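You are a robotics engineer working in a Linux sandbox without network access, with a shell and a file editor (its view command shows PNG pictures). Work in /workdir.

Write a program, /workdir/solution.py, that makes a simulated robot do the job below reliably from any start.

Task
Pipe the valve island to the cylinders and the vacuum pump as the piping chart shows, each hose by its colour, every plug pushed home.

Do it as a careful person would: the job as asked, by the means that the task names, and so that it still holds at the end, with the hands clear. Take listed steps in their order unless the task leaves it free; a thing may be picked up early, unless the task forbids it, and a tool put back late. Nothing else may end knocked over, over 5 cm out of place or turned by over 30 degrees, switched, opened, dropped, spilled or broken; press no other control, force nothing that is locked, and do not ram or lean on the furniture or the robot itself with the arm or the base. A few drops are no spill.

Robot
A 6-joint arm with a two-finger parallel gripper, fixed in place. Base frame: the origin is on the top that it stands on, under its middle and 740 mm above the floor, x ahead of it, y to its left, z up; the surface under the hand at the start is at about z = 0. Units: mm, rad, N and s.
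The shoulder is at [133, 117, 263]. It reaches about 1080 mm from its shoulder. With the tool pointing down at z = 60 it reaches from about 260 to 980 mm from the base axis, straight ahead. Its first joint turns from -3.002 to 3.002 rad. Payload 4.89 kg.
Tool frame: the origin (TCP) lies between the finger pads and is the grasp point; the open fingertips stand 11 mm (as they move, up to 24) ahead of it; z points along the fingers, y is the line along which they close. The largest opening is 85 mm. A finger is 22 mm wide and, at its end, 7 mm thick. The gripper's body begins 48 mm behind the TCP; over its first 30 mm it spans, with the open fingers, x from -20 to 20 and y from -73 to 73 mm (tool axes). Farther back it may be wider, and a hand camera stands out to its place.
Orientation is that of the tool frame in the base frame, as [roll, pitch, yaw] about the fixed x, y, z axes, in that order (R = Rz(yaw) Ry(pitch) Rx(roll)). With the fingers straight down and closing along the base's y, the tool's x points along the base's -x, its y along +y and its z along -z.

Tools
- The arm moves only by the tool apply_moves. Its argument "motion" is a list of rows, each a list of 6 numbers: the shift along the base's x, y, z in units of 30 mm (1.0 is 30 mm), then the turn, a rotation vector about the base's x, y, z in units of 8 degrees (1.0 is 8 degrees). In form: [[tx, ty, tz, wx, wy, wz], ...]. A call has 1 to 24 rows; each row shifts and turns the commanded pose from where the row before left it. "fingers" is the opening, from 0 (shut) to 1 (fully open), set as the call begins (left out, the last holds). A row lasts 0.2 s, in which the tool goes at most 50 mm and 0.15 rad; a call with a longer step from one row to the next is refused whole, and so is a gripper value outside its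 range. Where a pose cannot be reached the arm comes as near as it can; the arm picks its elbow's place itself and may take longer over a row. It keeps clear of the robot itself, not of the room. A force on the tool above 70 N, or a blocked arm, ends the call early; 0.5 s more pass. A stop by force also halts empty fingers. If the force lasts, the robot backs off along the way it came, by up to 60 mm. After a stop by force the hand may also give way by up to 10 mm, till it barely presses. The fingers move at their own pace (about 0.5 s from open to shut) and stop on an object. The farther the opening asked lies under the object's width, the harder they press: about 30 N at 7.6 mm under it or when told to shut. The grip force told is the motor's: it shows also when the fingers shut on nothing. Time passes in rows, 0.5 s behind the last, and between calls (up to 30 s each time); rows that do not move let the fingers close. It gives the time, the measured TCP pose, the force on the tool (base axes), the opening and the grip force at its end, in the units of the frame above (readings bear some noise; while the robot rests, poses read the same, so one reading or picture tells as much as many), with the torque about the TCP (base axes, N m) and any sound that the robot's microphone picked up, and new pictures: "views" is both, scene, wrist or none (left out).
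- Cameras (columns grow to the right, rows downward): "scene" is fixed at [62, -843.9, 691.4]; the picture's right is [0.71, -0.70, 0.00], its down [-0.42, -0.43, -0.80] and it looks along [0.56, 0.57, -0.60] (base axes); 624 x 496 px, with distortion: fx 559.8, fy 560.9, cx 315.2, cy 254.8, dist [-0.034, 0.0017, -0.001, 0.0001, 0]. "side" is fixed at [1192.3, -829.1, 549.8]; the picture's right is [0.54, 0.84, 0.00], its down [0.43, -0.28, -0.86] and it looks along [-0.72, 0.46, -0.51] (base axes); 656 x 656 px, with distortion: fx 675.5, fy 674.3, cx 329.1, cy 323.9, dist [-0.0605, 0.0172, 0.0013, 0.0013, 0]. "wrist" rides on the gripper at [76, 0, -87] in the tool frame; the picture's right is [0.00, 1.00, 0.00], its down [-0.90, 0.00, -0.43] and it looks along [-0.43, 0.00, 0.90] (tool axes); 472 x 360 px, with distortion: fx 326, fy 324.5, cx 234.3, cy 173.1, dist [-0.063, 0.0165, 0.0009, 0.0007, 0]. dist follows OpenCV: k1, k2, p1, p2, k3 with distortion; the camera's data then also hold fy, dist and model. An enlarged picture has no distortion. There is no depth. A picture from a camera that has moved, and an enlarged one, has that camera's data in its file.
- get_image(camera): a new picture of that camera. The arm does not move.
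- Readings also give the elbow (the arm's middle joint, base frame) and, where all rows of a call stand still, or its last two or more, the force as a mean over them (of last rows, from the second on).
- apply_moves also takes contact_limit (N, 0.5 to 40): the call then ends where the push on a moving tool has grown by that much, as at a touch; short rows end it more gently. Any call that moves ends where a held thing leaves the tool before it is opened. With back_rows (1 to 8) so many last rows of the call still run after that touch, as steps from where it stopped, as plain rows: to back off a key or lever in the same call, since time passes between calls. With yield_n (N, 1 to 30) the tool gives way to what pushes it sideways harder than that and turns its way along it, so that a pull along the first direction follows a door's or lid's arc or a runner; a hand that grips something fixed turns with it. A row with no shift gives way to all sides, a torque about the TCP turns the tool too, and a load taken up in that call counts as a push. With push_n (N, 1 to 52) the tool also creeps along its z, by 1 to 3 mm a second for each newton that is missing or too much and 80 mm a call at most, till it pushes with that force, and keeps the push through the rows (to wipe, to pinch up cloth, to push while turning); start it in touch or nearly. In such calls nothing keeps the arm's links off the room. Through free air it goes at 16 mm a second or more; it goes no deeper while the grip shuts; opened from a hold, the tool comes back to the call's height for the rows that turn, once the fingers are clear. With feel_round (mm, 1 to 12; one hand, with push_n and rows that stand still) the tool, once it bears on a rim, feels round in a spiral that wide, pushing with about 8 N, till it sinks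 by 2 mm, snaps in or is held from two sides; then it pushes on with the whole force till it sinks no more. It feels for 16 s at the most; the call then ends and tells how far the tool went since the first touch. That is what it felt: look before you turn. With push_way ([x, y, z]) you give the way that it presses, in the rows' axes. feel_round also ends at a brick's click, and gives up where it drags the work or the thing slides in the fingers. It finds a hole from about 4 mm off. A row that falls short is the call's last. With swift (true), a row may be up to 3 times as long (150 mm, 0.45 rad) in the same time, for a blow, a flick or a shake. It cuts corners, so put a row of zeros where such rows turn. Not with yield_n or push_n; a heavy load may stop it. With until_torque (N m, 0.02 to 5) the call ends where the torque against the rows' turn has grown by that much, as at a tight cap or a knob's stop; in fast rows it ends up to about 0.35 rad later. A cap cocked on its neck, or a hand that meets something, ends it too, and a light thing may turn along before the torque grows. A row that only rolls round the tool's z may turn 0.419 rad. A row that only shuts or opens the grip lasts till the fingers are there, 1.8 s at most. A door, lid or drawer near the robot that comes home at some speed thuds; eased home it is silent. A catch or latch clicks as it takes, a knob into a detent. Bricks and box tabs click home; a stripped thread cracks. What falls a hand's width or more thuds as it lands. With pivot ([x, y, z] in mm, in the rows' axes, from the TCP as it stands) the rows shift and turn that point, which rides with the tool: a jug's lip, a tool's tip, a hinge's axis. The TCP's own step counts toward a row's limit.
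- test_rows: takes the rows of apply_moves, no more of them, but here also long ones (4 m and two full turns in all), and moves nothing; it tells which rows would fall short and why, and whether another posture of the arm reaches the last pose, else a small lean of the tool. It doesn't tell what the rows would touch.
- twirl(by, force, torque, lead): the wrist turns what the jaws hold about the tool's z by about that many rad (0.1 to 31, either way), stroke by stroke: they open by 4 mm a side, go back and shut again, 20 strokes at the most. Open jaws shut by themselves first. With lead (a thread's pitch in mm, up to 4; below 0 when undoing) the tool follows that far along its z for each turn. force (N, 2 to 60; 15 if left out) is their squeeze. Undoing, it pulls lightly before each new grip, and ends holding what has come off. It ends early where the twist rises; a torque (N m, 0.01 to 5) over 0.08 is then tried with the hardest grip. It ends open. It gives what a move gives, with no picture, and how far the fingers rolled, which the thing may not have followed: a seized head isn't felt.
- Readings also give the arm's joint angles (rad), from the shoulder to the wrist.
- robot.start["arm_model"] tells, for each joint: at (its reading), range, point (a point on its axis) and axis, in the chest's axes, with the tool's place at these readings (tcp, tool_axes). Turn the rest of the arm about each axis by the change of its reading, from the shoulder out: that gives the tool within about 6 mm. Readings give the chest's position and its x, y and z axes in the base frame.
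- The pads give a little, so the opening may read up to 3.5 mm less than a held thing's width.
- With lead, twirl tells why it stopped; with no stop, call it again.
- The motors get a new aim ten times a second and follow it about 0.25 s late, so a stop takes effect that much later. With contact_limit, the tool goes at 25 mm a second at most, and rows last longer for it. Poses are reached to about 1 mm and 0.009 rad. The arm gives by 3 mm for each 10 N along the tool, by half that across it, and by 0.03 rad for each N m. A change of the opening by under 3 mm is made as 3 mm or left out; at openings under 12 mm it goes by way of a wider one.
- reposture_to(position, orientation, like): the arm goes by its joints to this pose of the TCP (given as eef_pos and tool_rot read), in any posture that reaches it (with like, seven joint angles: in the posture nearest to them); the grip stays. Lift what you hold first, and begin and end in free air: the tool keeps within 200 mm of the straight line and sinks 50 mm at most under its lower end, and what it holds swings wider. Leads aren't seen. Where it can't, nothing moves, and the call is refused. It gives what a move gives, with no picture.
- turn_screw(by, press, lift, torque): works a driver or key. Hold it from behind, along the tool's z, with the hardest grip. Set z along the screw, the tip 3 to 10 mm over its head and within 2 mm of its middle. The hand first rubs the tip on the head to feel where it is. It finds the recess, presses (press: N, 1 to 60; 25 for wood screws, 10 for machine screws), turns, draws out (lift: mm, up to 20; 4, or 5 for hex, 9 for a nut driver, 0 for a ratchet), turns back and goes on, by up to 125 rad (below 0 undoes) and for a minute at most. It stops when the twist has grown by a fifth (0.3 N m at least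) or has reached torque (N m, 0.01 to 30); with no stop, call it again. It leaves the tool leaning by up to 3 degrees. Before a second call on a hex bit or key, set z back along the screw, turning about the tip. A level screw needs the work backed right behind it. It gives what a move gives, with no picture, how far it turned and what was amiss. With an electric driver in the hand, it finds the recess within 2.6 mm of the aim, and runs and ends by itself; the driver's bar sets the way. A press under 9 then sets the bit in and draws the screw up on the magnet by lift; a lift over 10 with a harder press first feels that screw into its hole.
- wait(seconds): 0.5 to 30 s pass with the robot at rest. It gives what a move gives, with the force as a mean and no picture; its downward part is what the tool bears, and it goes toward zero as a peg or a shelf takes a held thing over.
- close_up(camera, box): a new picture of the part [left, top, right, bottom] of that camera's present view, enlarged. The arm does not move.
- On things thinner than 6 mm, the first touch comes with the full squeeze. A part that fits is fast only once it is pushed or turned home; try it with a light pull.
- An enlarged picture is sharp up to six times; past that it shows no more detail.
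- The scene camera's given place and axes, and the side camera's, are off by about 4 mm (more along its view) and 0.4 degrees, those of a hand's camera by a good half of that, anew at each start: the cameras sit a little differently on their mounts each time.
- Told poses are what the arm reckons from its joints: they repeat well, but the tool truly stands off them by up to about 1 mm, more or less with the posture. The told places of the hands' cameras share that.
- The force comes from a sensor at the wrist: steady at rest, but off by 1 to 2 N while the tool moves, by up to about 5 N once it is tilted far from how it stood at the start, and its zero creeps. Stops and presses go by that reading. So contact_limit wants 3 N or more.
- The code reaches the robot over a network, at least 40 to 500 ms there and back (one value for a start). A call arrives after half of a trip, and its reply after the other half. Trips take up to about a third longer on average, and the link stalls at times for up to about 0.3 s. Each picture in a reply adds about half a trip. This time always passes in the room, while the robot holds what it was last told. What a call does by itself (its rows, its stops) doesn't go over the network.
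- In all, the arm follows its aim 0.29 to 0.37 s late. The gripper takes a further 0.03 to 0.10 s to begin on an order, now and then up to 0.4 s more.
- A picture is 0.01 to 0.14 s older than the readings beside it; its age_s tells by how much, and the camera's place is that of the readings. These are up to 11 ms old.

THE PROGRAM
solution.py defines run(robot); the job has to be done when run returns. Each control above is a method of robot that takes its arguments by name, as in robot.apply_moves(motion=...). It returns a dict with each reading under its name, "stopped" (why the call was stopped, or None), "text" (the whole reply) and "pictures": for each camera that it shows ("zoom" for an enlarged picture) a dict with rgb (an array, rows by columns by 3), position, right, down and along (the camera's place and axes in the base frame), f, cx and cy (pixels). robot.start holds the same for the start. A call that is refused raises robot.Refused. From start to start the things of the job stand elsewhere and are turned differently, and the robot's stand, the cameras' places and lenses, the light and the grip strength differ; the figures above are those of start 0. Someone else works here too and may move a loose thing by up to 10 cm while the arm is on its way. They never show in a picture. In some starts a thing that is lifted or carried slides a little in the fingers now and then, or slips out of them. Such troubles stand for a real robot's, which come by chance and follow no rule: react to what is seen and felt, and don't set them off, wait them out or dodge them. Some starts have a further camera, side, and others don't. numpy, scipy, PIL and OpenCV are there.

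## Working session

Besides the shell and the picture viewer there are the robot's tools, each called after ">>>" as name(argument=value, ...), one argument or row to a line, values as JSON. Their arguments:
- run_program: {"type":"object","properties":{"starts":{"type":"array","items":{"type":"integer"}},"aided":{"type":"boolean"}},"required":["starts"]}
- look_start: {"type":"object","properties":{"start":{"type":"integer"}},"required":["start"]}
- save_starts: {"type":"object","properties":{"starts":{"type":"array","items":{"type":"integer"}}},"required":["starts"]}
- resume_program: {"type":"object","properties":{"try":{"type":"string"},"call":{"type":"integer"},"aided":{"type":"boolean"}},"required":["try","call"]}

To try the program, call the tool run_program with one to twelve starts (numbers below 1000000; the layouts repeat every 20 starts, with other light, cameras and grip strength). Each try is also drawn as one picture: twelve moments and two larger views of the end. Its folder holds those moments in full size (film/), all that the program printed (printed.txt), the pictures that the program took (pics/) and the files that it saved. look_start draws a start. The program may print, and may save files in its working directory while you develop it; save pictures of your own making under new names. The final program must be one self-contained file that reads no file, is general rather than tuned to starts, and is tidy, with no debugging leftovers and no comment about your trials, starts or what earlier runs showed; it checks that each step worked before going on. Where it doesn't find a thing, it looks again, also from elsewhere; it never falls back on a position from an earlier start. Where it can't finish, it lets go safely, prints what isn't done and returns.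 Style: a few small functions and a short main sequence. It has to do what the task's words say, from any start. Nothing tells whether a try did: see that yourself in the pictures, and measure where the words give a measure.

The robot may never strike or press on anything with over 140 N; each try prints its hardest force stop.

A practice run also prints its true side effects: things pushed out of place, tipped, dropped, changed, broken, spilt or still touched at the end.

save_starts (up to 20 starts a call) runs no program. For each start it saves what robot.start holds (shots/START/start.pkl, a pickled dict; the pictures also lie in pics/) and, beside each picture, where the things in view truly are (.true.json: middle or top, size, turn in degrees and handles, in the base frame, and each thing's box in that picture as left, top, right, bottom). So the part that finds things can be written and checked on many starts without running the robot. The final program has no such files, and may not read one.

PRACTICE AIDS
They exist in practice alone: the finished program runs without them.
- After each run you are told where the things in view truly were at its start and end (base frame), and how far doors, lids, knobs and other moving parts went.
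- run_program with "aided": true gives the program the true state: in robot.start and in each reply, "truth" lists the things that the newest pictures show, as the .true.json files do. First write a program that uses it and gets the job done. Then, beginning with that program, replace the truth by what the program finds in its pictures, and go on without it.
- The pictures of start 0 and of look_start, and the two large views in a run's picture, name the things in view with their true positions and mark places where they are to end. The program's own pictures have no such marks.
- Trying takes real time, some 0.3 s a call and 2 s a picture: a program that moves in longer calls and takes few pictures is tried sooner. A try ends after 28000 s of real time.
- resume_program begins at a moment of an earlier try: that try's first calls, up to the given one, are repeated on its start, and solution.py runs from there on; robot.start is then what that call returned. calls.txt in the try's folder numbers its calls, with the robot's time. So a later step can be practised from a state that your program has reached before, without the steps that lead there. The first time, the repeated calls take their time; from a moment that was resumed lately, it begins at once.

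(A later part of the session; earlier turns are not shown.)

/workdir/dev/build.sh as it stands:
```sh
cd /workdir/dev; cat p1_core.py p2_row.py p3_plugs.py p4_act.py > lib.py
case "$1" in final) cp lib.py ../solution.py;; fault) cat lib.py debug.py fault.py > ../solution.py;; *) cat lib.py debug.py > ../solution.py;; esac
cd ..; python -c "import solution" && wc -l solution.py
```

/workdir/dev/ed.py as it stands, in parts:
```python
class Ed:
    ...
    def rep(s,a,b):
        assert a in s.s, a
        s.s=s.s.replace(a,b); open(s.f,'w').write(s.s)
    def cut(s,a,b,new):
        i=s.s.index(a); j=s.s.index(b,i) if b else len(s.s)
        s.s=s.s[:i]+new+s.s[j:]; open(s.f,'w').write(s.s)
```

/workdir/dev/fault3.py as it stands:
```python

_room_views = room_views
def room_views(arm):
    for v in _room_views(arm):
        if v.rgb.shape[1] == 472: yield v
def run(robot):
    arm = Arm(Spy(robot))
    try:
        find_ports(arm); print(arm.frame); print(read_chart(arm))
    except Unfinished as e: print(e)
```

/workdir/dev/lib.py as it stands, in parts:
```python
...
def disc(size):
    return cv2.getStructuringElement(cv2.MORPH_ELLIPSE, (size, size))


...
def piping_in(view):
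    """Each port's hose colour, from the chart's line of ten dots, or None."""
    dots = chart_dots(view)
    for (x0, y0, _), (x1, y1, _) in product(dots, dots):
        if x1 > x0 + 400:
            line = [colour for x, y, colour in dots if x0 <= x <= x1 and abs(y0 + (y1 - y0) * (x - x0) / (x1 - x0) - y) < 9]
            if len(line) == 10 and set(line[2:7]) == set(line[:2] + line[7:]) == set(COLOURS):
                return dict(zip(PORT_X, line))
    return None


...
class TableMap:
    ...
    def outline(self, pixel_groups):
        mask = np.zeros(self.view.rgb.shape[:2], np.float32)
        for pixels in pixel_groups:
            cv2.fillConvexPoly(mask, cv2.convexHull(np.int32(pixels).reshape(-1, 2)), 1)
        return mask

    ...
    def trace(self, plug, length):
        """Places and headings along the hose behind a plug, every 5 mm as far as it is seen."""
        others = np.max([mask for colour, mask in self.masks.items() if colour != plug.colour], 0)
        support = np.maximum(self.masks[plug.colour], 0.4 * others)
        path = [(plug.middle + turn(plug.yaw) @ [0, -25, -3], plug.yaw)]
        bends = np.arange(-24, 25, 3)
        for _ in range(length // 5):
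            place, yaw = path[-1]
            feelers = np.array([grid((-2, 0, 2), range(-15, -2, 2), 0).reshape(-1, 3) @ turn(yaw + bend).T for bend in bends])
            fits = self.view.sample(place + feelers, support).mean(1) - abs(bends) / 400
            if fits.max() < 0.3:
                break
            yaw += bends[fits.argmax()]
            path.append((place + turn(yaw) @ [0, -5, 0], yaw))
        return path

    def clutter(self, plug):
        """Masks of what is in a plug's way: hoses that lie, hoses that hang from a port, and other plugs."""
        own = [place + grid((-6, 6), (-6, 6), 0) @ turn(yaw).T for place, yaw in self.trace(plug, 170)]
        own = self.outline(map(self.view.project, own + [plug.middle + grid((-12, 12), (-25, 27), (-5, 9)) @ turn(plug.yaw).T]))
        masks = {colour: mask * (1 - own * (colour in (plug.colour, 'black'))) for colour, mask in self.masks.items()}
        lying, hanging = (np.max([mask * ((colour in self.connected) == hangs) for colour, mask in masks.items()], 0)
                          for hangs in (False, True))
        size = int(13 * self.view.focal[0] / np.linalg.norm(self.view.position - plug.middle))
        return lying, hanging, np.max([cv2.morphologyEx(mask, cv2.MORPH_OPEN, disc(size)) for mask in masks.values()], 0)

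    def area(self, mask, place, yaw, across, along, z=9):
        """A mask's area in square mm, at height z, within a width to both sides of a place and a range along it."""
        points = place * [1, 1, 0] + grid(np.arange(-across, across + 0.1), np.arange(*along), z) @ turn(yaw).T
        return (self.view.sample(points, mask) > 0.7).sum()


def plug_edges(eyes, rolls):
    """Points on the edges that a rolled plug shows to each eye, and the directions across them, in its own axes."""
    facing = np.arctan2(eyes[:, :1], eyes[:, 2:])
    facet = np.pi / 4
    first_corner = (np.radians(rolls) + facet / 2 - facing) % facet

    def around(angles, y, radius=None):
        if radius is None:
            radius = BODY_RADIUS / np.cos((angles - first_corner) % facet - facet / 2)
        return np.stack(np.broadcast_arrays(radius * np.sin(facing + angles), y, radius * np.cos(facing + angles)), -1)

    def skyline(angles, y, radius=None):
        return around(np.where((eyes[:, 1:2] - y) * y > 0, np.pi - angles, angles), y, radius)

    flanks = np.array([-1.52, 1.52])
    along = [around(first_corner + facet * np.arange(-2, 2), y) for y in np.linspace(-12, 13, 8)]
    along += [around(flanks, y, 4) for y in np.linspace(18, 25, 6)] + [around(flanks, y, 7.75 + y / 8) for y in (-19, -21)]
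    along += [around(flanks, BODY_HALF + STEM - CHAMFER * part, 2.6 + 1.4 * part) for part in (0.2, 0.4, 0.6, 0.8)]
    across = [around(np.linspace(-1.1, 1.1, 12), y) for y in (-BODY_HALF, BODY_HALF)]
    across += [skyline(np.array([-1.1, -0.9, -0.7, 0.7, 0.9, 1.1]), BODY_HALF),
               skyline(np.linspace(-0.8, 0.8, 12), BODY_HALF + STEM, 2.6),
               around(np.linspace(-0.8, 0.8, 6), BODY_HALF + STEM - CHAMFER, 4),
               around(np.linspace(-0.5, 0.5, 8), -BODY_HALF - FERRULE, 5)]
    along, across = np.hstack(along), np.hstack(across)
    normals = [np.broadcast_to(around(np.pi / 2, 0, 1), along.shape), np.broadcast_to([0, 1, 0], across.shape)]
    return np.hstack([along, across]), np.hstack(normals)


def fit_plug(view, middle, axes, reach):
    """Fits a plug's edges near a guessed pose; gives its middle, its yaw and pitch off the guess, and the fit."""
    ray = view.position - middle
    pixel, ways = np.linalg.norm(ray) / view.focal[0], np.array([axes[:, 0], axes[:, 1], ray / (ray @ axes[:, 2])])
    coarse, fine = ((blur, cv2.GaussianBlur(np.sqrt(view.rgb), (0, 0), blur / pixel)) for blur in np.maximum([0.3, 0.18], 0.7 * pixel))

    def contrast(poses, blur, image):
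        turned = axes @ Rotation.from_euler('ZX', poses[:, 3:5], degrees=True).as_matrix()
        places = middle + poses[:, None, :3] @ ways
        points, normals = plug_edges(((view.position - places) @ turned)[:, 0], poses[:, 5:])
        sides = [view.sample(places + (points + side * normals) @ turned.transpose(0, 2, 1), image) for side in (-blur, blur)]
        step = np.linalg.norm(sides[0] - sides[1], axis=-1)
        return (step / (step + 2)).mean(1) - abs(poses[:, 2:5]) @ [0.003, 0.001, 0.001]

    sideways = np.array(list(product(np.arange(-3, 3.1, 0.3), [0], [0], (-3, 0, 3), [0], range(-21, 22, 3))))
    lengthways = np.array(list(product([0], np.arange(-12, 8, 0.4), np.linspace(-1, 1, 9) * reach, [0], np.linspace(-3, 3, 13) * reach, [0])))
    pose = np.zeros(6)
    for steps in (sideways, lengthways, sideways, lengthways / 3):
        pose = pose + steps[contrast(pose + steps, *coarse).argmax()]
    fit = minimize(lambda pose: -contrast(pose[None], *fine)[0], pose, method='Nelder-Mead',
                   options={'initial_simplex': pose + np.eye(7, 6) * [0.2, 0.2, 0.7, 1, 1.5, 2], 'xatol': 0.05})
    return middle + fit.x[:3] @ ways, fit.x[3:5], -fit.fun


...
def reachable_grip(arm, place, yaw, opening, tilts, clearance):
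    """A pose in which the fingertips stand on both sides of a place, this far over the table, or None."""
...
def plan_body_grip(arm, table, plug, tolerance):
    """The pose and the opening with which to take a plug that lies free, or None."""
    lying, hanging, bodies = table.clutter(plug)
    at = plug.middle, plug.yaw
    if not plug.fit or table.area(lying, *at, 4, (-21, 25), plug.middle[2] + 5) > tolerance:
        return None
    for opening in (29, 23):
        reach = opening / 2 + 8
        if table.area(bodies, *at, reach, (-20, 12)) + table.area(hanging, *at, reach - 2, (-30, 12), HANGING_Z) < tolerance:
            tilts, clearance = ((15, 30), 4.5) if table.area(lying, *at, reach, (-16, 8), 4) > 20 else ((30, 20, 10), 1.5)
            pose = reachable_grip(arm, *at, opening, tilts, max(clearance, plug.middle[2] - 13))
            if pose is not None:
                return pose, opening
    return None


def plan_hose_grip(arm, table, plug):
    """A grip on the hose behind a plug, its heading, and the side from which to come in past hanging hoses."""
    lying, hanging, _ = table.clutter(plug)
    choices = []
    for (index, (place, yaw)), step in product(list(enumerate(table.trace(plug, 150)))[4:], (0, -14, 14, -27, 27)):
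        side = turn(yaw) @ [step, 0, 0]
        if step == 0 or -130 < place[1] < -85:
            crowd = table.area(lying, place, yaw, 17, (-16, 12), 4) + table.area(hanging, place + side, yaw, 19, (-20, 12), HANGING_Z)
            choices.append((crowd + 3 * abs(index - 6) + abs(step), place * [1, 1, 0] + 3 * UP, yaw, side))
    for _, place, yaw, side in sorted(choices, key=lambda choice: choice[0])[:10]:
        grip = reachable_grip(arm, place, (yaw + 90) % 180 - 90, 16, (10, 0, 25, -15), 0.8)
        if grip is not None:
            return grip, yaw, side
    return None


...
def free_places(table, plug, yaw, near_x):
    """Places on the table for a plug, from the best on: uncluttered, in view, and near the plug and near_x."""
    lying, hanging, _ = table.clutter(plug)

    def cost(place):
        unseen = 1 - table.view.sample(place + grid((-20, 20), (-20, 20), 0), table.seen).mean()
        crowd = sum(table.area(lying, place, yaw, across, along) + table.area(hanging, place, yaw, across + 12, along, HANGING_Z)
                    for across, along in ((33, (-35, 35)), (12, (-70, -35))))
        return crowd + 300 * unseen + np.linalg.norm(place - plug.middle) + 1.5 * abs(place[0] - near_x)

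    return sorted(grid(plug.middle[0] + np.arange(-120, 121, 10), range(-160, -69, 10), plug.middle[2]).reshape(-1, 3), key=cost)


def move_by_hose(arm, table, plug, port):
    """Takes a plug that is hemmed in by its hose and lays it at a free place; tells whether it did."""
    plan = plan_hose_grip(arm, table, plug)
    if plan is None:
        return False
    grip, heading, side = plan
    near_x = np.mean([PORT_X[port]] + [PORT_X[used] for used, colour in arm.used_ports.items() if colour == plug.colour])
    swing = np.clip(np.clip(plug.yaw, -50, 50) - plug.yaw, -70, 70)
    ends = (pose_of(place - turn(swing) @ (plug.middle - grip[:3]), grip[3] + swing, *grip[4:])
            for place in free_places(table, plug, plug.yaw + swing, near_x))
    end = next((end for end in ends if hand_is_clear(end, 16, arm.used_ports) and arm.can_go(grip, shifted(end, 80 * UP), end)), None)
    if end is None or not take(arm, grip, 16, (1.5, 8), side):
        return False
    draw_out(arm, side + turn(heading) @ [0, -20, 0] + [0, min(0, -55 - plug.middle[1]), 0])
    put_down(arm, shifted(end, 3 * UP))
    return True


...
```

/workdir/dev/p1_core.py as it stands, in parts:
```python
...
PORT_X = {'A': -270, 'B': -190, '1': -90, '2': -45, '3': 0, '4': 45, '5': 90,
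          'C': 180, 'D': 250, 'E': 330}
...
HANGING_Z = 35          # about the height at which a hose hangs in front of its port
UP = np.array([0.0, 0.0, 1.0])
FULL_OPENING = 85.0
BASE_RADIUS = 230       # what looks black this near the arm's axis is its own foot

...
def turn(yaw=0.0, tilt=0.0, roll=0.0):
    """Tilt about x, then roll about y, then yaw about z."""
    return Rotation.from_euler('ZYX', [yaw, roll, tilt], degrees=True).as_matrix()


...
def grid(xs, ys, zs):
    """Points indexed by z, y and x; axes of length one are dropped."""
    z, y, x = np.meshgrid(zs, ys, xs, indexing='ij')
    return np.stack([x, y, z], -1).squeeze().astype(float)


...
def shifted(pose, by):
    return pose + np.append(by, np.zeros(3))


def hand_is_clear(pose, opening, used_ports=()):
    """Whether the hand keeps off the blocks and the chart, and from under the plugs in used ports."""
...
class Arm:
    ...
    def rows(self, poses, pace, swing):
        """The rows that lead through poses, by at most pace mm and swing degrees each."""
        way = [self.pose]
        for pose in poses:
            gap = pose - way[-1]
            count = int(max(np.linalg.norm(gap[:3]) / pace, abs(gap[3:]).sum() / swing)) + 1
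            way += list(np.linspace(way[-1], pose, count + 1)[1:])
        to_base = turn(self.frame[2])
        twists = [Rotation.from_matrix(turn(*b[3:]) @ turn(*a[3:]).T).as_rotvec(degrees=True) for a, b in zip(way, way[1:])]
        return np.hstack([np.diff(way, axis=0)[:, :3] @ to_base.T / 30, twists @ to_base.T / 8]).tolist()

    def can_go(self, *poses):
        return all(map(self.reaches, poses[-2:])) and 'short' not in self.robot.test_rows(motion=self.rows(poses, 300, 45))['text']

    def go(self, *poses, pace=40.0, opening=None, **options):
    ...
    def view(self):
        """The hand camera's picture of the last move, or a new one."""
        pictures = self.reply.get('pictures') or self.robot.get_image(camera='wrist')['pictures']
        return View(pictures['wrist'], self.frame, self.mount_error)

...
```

```bash
cd /workdir/dev; cp lib.py lib_before.py; python - <<'E'
from ed import Ed
e=Ed('p1_core.py')
e.rep('''        twists = [Rotation.from_matrix(turn(*b[3:]) @ turn(*a[3:]).T).as_rotvec(degrees=True) for a, b in zip(way, way[1:])]
''','''        twists = [Rotation.from_matrix(turn(*end[3:]) @ turn(*begin[3:]).T).as_rotvec(degrees=True)
                  for begin, end in zip(way, way[1:])]
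''')
e.rep('''        return all(map(self.reaches, poses[-2:])) and 'short' not in self.robot.test_rows(motion=self.rows(poses, 300, 45))['text']
''','''        return (all(map(self.reaches, poses[-2:]))
                and 'short' not in self.robot.test_rows(motion=self.rows(poses, 300, 45))['text'])
''')
e.rep("BASE_RADIUS = 230       # what looks black this near the arm's axis is its own foot","BASE_RADIUS = 230       # the arm's own dark foot lies this near its axis")
e=Ed('p3_plugs.py')
e.rep('''            line = [colour for x, y, colour in dots if x0 <= x <= x1 and abs(y0 + (y1 - y0) * (x - x0) / (x1 - x0) - y) < 9]
''','''            slope = (y1 - y0) / (x1 - x0)
            line = [colour for x, y, colour in dots if x0 <= x <= x1 and abs(y0 + slope * (x - x0) - y) < 9]
''')
e.rep('''        bends = np.arange(-24, 25, 3)
''','''        feeler, bends = grid((-2, 0, 2), range(-15, -2, 2), 0).reshape(-1, 3), np.arange(-24, 25, 3)
''')
e.rep("np.array([grid((-2, 0, 2), range(-15, -2, 2), 0).reshape(-1, 3) @ turn(yaw + bend).T for bend in bends])","np.array([feeler @ turn(yaw + bend).T for bend in bends])")
e.cut("        own = [place + grid((-6, 6)","    def area(",'''        hose = [place + grid((-6, 6), (-6, 6), 0) @ turn(yaw).T for place, yaw in self.trace(plug, 170)]
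        body = plug.middle + grid((-12, 12), (-25, 27), (-5, 9)) @ turn(plug.yaw).T
        own = self.outline(map(self.view.project, hose + [body]))
        masks = {colour: mask * (1 - own * (colour in (plug.colour, 'black'))) for colour, mask in self.masks.items()}
        lying, hanging = (np.max([mask * ((colour in self.connected) == hangs) for colour, mask in masks.items()], 0)
                          for hangs in (False, True))
        size = int(13 * self.view.focal[0] / np.linalg.norm(self.view.position - plug.middle))
        bodies = np.max([cv2.morphologyEx(mask, cv2.MORPH_OPEN, disc(size)) for mask in masks.values()], 0)
        return lying, hanging, bodies

''')
e.rep('''    along += [around(flanks, y, 4) for y in np.linspace(18, 25, 6)] + [around(flanks, y, 7.75 + y / 8) for y in (-19, -21)]
''','''    along += [around(flanks, y, 4) for y in np.linspace(18, 25, 6)]
    along += [around(flanks, y, 7.75 + y / 8) for y in (-19, -21)]
''')
e.rep('''    coarse, fine = ((blur, cv2.GaussianBlur(np.sqrt(view.rgb), (0, 0), blur / pixel)) for blur in np.maximum([0.3, 0.18], 0.7 * pixel))
''','''    coarse, fine = ((blur, cv2.GaussianBlur(np.sqrt(view.rgb), (0, 0), blur / pixel))
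                    for blur in np.maximum([0.3, 0.18], 0.7 * pixel))
''')
e.rep('''@ turned.transpose(0, 2, 1), image) for side in (-blur, blur)]
''','''@ turned.transpose(0, 2, 1), image)
                 for side in (-blur, blur)]
''')
e.rep('''    lengthways = np.array(list(product([0], np.arange(-12, 8, 0.4), np.linspace(-1, 1, 9) * reach, [0], np.linspace(-3, 3, 13) * reach, [0])))
''','''    lengthways = np.array(list(product([0], np.arange(-12, 8, 0.4), np.linspace(-1, 1, 9) * reach,
                                       [0], np.linspace(-3, 3, 13) * reach, [0])))
''')
e=Ed('p4_act.py')
e.cut("        if table.area(bodies, *at, reach","            pose = reachable_grip(arm, *at",'''        crowd = table.area(bodies, *at, reach, (-20, 12)) + table.area(hanging, *at, reach - 2, (-30, 12), HANGING_Z)
        if crowd < tolerance:
            hose_beside = table.area(lying, *at, reach, (-16, 8), 4) > 20
            tilts, clearance = ((15, 30), 4.5) if hose_beside else ((30, 20, 10), 1.5)
''')
e.rep('''            crowd = table.area(lying, place, yaw, 17, (-16, 12), 4) + table.area(hanging, place + side, yaw, 19, (-20, 12), HANGING_Z)
''','''            crowd = (table.area(lying, place, yaw, 17, (-16, 12), 4)
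                     + table.area(hanging, place + side, yaw, 19, (-20, 12), HANGING_Z))
''')
e.rep('''        crowd = sum(table.area(lying, place, yaw, across, along) + table.area(hanging, place, yaw, across + 12, along, HANGING_Z)
''','''        crowd = sum(table.area(lying, place, yaw, across, along)
                    + table.area(hanging, place, yaw, across + 12, along, HANGING_Z)
''')
e.rep('''    return sorted(grid(plug.middle[0] + np.arange(-120, 121, 10), range(-160, -69, 10), plug.middle[2]).reshape(-1, 3), key=cost)
''','''    places = grid(plug.middle[0] + np.arange(-120, 121, 10), range(-160, -69, 10), plug.middle[2])
    return sorted(places.reshape(-1, 3), key=cost)
''')
e.rep('''    near_x = np.mean([PORT_X[port]] + [PORT_X[used] for used, colour in arm.used_ports.items() if colour == plug.colour])
''','''    near_x = np.mean([x for name, x in PORT_X.items() if name == port or arm.used_ports.get(name) == plug.colour])
''')
e.rep('''    end = next((end for end in ends if hand_is_clear(end, 16, arm.used_ports) and arm.can_go(grip, shifted(end, 80 * UP), end)), None)
''','''    end = next((end for end in ends
                if hand_is_clear(end, 16, arm.used_ports) and arm.can_go(grip, shifted(end, 80 * UP), end)), None)
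''')
E
sh build.sh; awk 'length>120 {print FILENAME": "FNR": "$0}' lib.py
```

```text
972 solution.py
```

>>> run_program(
  starts=[101,2024,2070,2003,2008,2018],
)

```text
start 101: the program ran to its end; ended at 508 s after 198 calls; force stops 0; side effects: none; picture: runs/022_start101/film.png
truly, at the start (base frame, mm): blue air hose middle [189.0, -409.0, 4.0]; blue hose plug middle [212.0, -289.0, 9.0], turned -30.0 degrees; blue hose plug middle [281.0, -329.0, 9.0], turned -30.0 degrees; red air hose middle [343.0, -362.0, 4.0]; red hose plug middle [311.0, -244.0, 9.0], turned -4.0 degrees; red hose plug middle [391.0, -249.0, 9.0], turned -4.0 degrees; green air hose middle [516.0, -389.0, 4.0]; green hose plug middle [521.0, -267.0, 9.0], turned -21.0 degrees; green hose plug middle [596.0, -296.0, 9.0], turned -21.0 degrees; yellow air hose middle [731.0, -398.0, 4.0]; yellow hose plug middle [682.0, -286.0, 9.0], turned 5.0 degrees; yellow hose plug middle [762.0, -279.0, 9.0], turned 5.0 degrees; black air hose middle [856.0, -373.0, 4.0]; black hose plug middle [821.0, -256.0, 9.0], turned -2.0 degrees; black hose plug middle [901.0, -259.0, 9.0], turned -2.0 degrees; piping chart middle [509.0, 56.0, 133.0], turned -4.0 degrees
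truly, at the end (base frame, mm): blue air hose middle [393.0, -304.0, 30.0]; blue hose plug middle [280.0, -202.0, 50.0], turned 1.0 degrees; blue hose plug middle [505.0, -202.0, 50.0], turned -1.0 degrees; red air hose middle [410.0, -315.0, 31.0]; red hose plug middle [360.0, -202.0, 50.0], turned 0.0 degrees; red hose plug middle [460.0, -202.0, 50.0], turned 0.0 degrees; green air hose middle [663.0, -313.0, 27.0]; green hose plug middle [595.0, -202.0, 50.0], turned 0.0 degrees; green hose plug middle [730.0, -202.0, 50.0], turned 0.0 degrees; yellow air hose middle [675.0, -300.0, 31.0]; yellow hose plug middle [550.0, -202.0, 50.0], turned 1.0 degrees; yellow hose plug middle [800.0, -202.0, 50.0], turned -1.0 degrees; black air hose middle [759.0, -303.0, 37.0]; black hose plug middle [640.0, -202.0, 50.0], turned 0.0 degrees; black hose plug middle [880.0, -202.0, 50.0], turned -1.0 degrees

start 2024: the program ran to its end; ended at 476 s after 198 calls; force stops 0; side effects: none; picture: runs/022_start2024/film.png
truly, at the start (base frame, mm): blue air hose middle [244.0, -497.0, 4.0]; blue hose plug middle [170.0, -399.0, 9.0], turned 18.0 degrees; blue hose plug middle [246.0, -375.0, 9.0], turned 18.0 degrees; red air hose middle [408.0, -482.0, 4.0]; red hose plug middle [340.0, -381.0, 9.0], turned 15.0 degrees; red hose plug middle [417.0, -360.0, 9.0], turned 15.0 degrees; green air hose middle [565.0, -457.0, 4.0]; green hose plug middle [504.0, -358.0, 9.0], turned 20.0 degrees; green hose plug middle [579.0, -331.0, 9.0], turned 19.0 degrees; yellow air hose middle [664.0, -508.0, 4.0]; yellow hose plug middle [601.0, -403.0, 9.0], turned 12.0 degrees; yellow hose plug middle [680.0, -387.0, 9.0], turned 12.0 degrees; black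 air hose middle [795.0, -429.0, 4.0]; black hose plug middle [774.0, -308.0, 9.0], turned -9.0 degrees; black hose plug middle [853.0, -321.0, 9.0], turned -9.0 degrees
truly, at the end (base frame, mm): blue air hose middle [343.0, -355.0, 35.0]; blue hose plug middle [230.0, -252.0, 50.0], turned 1.0 degrees; blue hose plug middle [455.0, -252.0, 50.0], turned -1.0 degrees; red air hose middle [360.0, -364.0, 27.0]; red hose plug middle [310.0, -252.0, 50.0], turned 0.0 degrees; red hose plug middle [410.0, -252.0, 50.0], turned 0.0 degrees; green air hose middle [600.0, -361.0, 28.0]; green hose plug middle [545.0, -252.0, 50.0], turned 0.0 degrees; green hose plug middle [680.0, -252.0, 50.0], turned 0.0 degrees; yellow air hose middle [625.0, -349.0, 32.0]; yellow hose plug middle [500.0, -252.0, 50.0], turned 0.0 degrees; yellow hose plug middle [750.0, -252.0, 50.0], turned -1.0 degrees; black air hose middle [709.0, -352.0, 36.0]; black hose plug middle [590.0, -252.0, 50.0], turned 0.0 degrees; black hose plug middle [830.0, -252.0, 50.0], turned 0.0 degrees; piping chart middle [484.0, 0.0, 133.0], turned -4.0 degrees

start 2070: the program ran to its end; ended at 501 s after 228 calls; force stops 0; side effects: none; picture: runs/022_start2070/film.png
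truly, at the start (base frame, mm): blue air hose middle [341.0, -399.0, 6.0]; blue hose plug middle [311.0, -275.0, 9.0], turned -4.0 degrees; blue hose plug middle [408.0, -295.0, 10.0], turned -13.0 degrees; red air hose middle [399.0, -297.0, 4.0]; red hose plug middle [357.0, -183.0, 9.0], turned 1.0 degrees; red hose plug middle [436.0, -181.0, 9.0], turned 2.0 degrees; green air hose middle [587.0, -354.0, 4.0]; green hose plug middle [547.0, -238.0, 9.0], turned 0.0 degrees; green hose plug middle [627.0, -238.0, 9.0], turned 0.0 degrees; yellow air hose middle [704.0, -425.0, 4.0]; yellow hose plug middle [649.0, -313.0, 10.0], turned 9.0 degrees; yellow hose plug middle [735.0, -306.0, 10.0], turned 4.0 degrees; black air hose middle [800.0, -317.0, 4.0]; black hose plug middle [828.0, -199.0, 9.0], turned -32.0 degrees; black hose plug middle [897.0, -239.0, 9.0], turned -33.0 degrees; piping chart middle [602.0, 99.0, 133.0], turned -4.0 degrees
truly, at the end (base frame, mm): blue air hose middle [393.0, -254.0, 34.0]; blue hose plug middle [280.0, -152.0, 50.0], turned 0.0 degrees; blue hose plug middle [505.0, -152.0, 50.0], turned -1.0 degrees; red air hose middle [410.0, -264.0, 27.0]; red hose plug middle [360.0, -152.0, 50.0], turned 0.0 degrees; red hose plug middle [460.0, -152.0, 50.0], turned 0.0 degrees; green air hose middle [663.0, -263.0, 27.0]; green hose plug middle [595.0, -152.0, 50.0], turned 0.0 degrees; green hose plug middle [730.0, -152.0, 50.0], turned 0.0 degrees; yellow air hose middle [674.0, -250.0, 32.0]; yellow hose plug middle [550.0, -152.0, 50.0], turned 1.0 degrees; yellow hose plug middle [799.0, -152.0, 50.0], turned -2.0 degrees; black air hose middle [759.0, -252.0, 35.0]; black hose plug middle [640.0, -152.0, 50.0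], turned 1.0 degrees; black hose plug middle [880.0, -152.0, 50.0], turned 0.0 degrees; piping chart middle [602.0, 99.0, 133.0], turned -4.0 degrees

start 2003: the program ran to its end; ended at 544 s after 252 calls; force stops 0; side effects: none; picture: runs/022_start2003/film.png
truly, at the start (base frame, mm): blue air hose middle [259.0, -566.0, 4.0]; blue hose plug middle [204.0, -456.0, 9.0], turned 8.0 degrees; blue hose plug middle [283.0, -446.0, 9.0], turned 8.0 degrees; red air hose middle [406.0, -455.0, 4.0]; red hose plug middle [374.0, -337.0, 9.0], turned -4.0 degrees; red hose plug middle [453.0, -342.0, 9.0], turned -4.0 degrees; green air hose middle [558.0, -464.0, 4.0]; green hose plug middle [515.0, -349.0, 9.0], turned 1.0 degrees; green hose plug middle [596.0, -347.0, 9.0], turned 1.0 degrees; yellow air hose middle [661.0, -521.0, 5.0]; yellow hose plug middle [575.0, -435.0, 10.0], turned 26.0 degrees; yellow hose plug middle [643.0, -400.0, 9.0], turned 27.0 degrees; black air hose middle [770.0, -540.0, 4.0]; black hose plug middle [711.0, -432.0, 9.0], turned 10.0 degrees; black hose plug middle [790.0, -419.0, 9.0], turned 10.0 degrees; piping chart middle [596.0, -30.0, 133.0], turned -5.0 degrees
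truly, at the end (base frame, mm): blue air hose middle [392.0, -405.0, 35.0]; blue hose plug middle [280.0, -302.0, 50.0], turned 1.0 degrees; blue hose plug middle [504.0, -302.0, 50.0], turned -2.0 degrees; red air hose middle [410.0, -414.0, 27.0]; red hose plug middle [360.0, -302.0, 50.0], turned 0.0 degrees; red hose plug middle [460.0, -302.0, 50.0], turned 0.0 degrees; green air hose middle [665.0, -413.0, 27.0]; green hose plug middle [595.0, -302.0, 50.0], turned 0.0 degrees; green hose plug middle [730.0, -302.0, 50.0], turned 0.0 degrees; yellow air hose middle [673.0, -400.0, 31.0]; yellow hose plug middle [550.0, -302.0, 50.0], turned 1.0 degrees; yellow hose plug middle [799.0, -302.0, 50.0], turned -2.0 degrees; black air hose middle [760.0, -402.0, 36.0]; black hose plug middle [640.0, -302.0, 50.0], turned 1.0 degrees; black hose plug middle [880.0, -302.0, 50.0], turned 0.0 degrees; piping chart middle [596.0, -30.0, 133.0], turned -5.0 degrees

start 2008: the program ran to its end; ended at 444 s after 198 calls; force stops 0; side effects: none; picture: runs/022_start2008/film.png
truly, at the start (base frame, mm): blue air hose middle [259.0, -435.0, 4.0]; blue hose plug middle [260.0, -313.0, 9.0], turned -19.0 degrees; blue hose plug middle [335.0, -339.0, 9.0], turned -19.0 degrees; red air hose middle [443.0, -356.0, 4.0]; red hose plug middle [402.0, -240.0, 9.0], turned 0.0 degrees; red hose plug middle [482.0, -240.0, 9.0], turned 0.0 degrees; green air hose middle [566.0, -384.0, 4.0]; green hose plug middle [551.0, -262.0, 9.0], turned -12.0 degrees; green hose plug middle [629.0, -279.0, 9.0], turned -12.0 degrees; yellow air hose middle [761.0, -403.0, 4.0]; yellow hose plug middle [685.0, -307.0, 9.0], turned 20.0 degrees; yellow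 hose plug middle [760.0, -281.0, 9.0], turned 20.0 degrees; black air hose middle [927.0, -435.0, 4.0]; black hose plug middle [830.0, -360.0, 9.0], turned 33.0 degrees; black hose plug middle [897.0, -317.0, 9.0], turned 33.0 degrees; piping chart middle [450.0, 73.0, 133.0], turned -3.0 degrees
truly, at the end (base frame, mm): blue air hose middle [393.0, -303.0, 30.0]; blue hose plug middle [280.0, -202.0, 50.0], turned 0.0 degrees; blue hose plug middle [505.0, -202.0, 50.0], turned -1.0 degrees; red air hose middle [409.0, -315.0, 32.0]; red hose plug middle [360.0, -202.0, 50.0], turned 0.0 degrees; red hose plug middle [460.0, -202.0, 50.0], turned 0.0 degrees; green air hose middle [663.0, -313.0, 28.0]; green hose plug middle [595.0, -202.0, 50.0], turned 0.0 degrees; green hose plug middle [730.0, -202.0, 50.0], turned 0.0 degrees; yellow air hose middle [675.0, -300.0, 33.0]; yellow hose plug middle [550.0, -202.0, 50.0], turned 1.0 degrees; yellow hose plug middle [800.0, -202.0, 50.0], turned -1.0 degrees; black air hose middle [759.0, -303.0, 37.0]; black hose plug middle [640.0, -202.0, 50.0], turned 0.0 degrees; black hose plug middle [880.0, -202.0, 50.0], turned -1.0 degrees

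start 2018: the program ran to its end; ended at 496 s after 205 calls; force stops 0; side effects: none; picture: runs/022_start2018/film.png
truly, at the start (base frame, mm): blue air hose middle [239.0, -392.0, 4.0]; blue hose plug middle [173.0, -288.0, 9.0], turned 13.0 degrees; blue hose plug middle [251.0, -270.0, 9.0], turned 13.0 degrees; red air hose middle [428.0, -446.0, 4.0]; red hose plug middle [352.0, -351.0, 9.0], turned 19.0 degrees; red hose plug middle [428.0, -324.0, 10.0], turned 20.0 degrees; green air hose middle [474.0, -385.0, 6.0]; green hose plug middle [483.0, -264.0, 9.0], turned -22.0 degrees; green hose plug middle [544.0, -287.0, 9.0], turned -17.0 degrees; yellow air hose middle [633.0, -405.0, 4.0]; yellow hose plug middle [637.0, -283.0, 9.0], turned -21.0 degrees; yellow hose plug middle [712.0, -311.0, 9.0], turned -21.0 degrees; black air hose middle [768.0, -438.0, 4.0]; black hose plug middle [777.0, -316.0, 9.0], turned -23.0 degrees; black hose plug middle [851.0, -348.0, 9.0], turned -23.0 degrees
truly, at the end (base frame, mm): blue air hose middle [343.0, -305.0, 34.0]; blue hose plug middle [230.0, -202.0, 50.0], turned 1.0 degrees; blue hose plug middle [455.0, -202.0, 50.0], turned -1.0 degrees; red air hose middle [360.0, -314.0, 27.0]; red hose plug middle [310.0, -202.0, 50.0], turned 0.0 degrees; red hose plug middle [410.0, -202.0, 50.0], turned 0.0 degrees; green air hose middle [612.0, -313.0, 27.0]; green hose plug middle [545.0, -202.0, 50.0], turned 0.0 degrees; green hose plug middle [680.0, -202.0, 50.0], turned 0.0 degrees; yellow air hose middle [625.0, -299.0, 32.0]; yellow hose plug middle [500.0, -202.0, 50.0], turned 0.0 degrees; yellow hose plug middle [750.0, -202.0, 50.0], turned -1.0 degrees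; black air hose middle [710.0, -302.0, 36.0]; black hose plug middle [590.0, -202.0, 50.0], turned 1.0 degrees; black hose plug middle [830.0, -202.0, 50.0], turned 0.0 degrees; piping chart middle [589.0, 56.0, 133.0], turned -8.0 degrees
```

View /workdir/runs/022_start101/film.png

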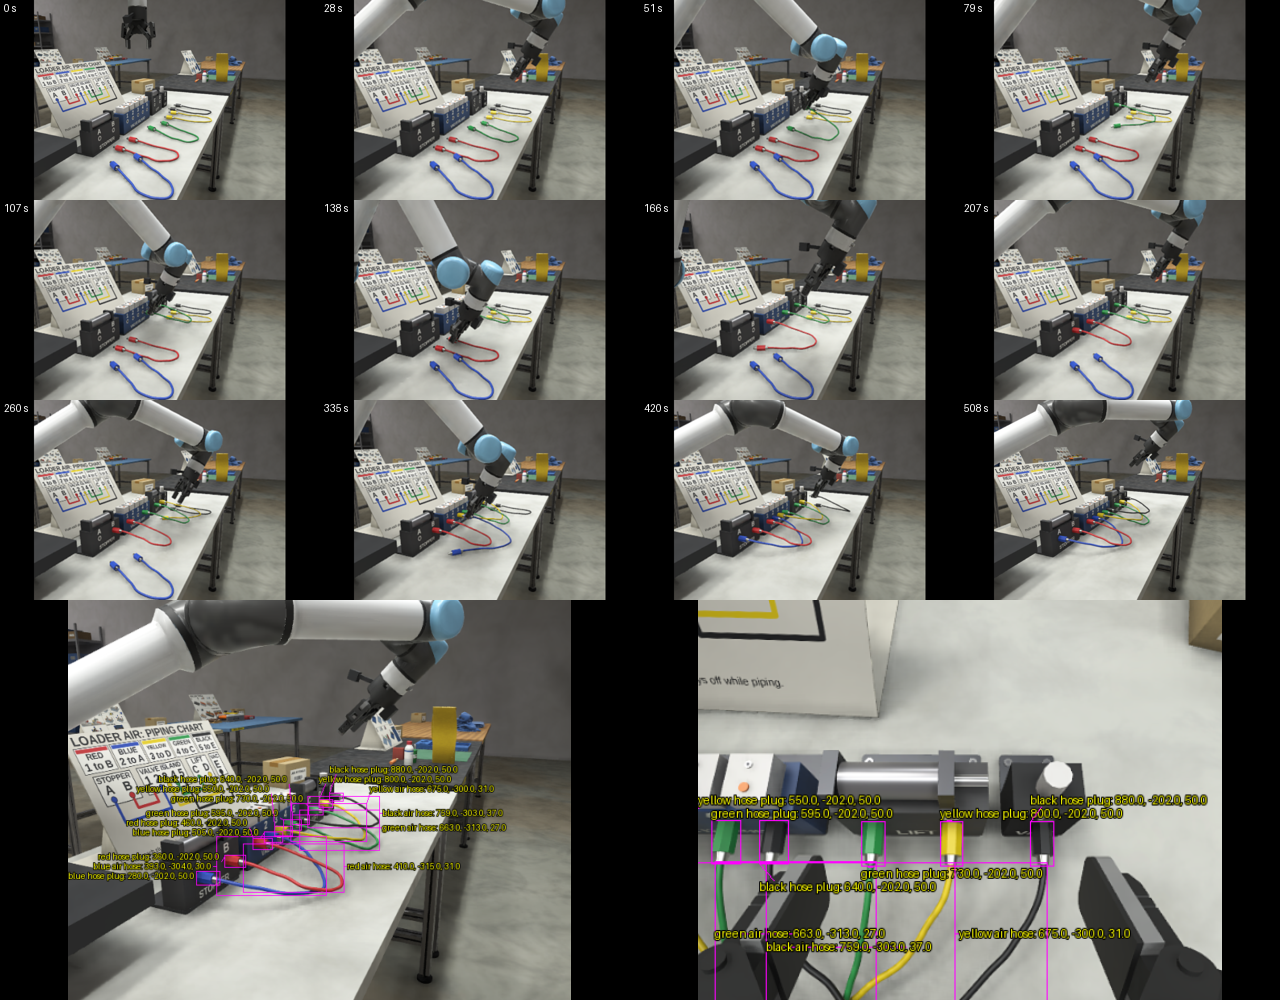

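```bash
cd /workdir; python dev/sum.py 022; head -30 runs/022_start2003/calls.txt | cut -c1-220; cat dev/sum.py
```

```text
022_start101 198 507.2 snap=10 insp=1
022_start2003 252 543.5 snap=10 hosemove=2 press=2 insp=2
022_start2008 198 443.7 snap=10 insp=1
022_start2018 205 496.0 snap=10 press=1 insp=1
022_start2024 198 475.8 snap=10 insp=1
022_start2070 228 501.0 snap=10 hosemove=2 insp=1
1 4.8 s apply_moves
2 4.9 s test_rows
3 7.2 s apply_moves
4 7.7 s test_rows
5 10.3 s apply_moves
6 10.4 s test_rows
7 13.1 s apply_moves
8 13.2 s test_rows
9 16.4 s apply_moves
10 16.8 s test_rows
11 19.5 s apply_moves
12 19.7 s test_rows
13 22.3 s apply_moves
14 24.1 s test_rows
15 26.5 s apply_moves
16 28.4 s close_up
17 30.7 s test_rows
18 32.7 s apply_moves
19 36.4 s apply_moves
20 37.5 s apply_moves
21 41.9 s apply_moves
22 42.0 s test_rows
23 49.1 s apply_moves
24 49.2 s close_up
25 52.5 s apply_moves
26 54.0 s apply_moves
27 56.8 s apply_moves
28 58.0 s apply_moves
29 59.5 s apply_moves
30 59.6 s test_rows
import sys,glob,re
for run in sorted(glob.glob('/workdir/runs/'+sys.argv[1]+'*'),key=lambda r:int(r.split('start')[1])):
    t=open(run+'/log.txt').read(); c=lambda p:len(re.findall(p,t,re.M))
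    last=re.findall(r'^  #(\d+) \S+ ([\d.]+) ',t,re.M)[-1]
    ev=dict(drop=c('FAULT drop'),slide=c('FAULT slide'),snap=c(' snap'),pop=c(' pop'),thud=c('thud'),hosemove=c('^move_by_hose.*True'),hosefail=c('^move_by_hose.*False'),takefail=c('^take.*False'),snag=c('^draw_out.*False'),lost=c('^plug_in_hand.*None'),miss=c('^push_home.*False'),infail=c(r'^plug_in .*False'),press=c('^press_from'),insp=c('^inspect'),left=c('left the'),oor=c('OUT-OF'),unseen=c(r"^look_closely.* 0 0.00 \S+\)\)$"),nogap=c('^gap_at.*None'))
    print(run.split('/')[-1],*last,' '.join('%s=%d'%kv for kv in ev.items() if kv[1]))
```

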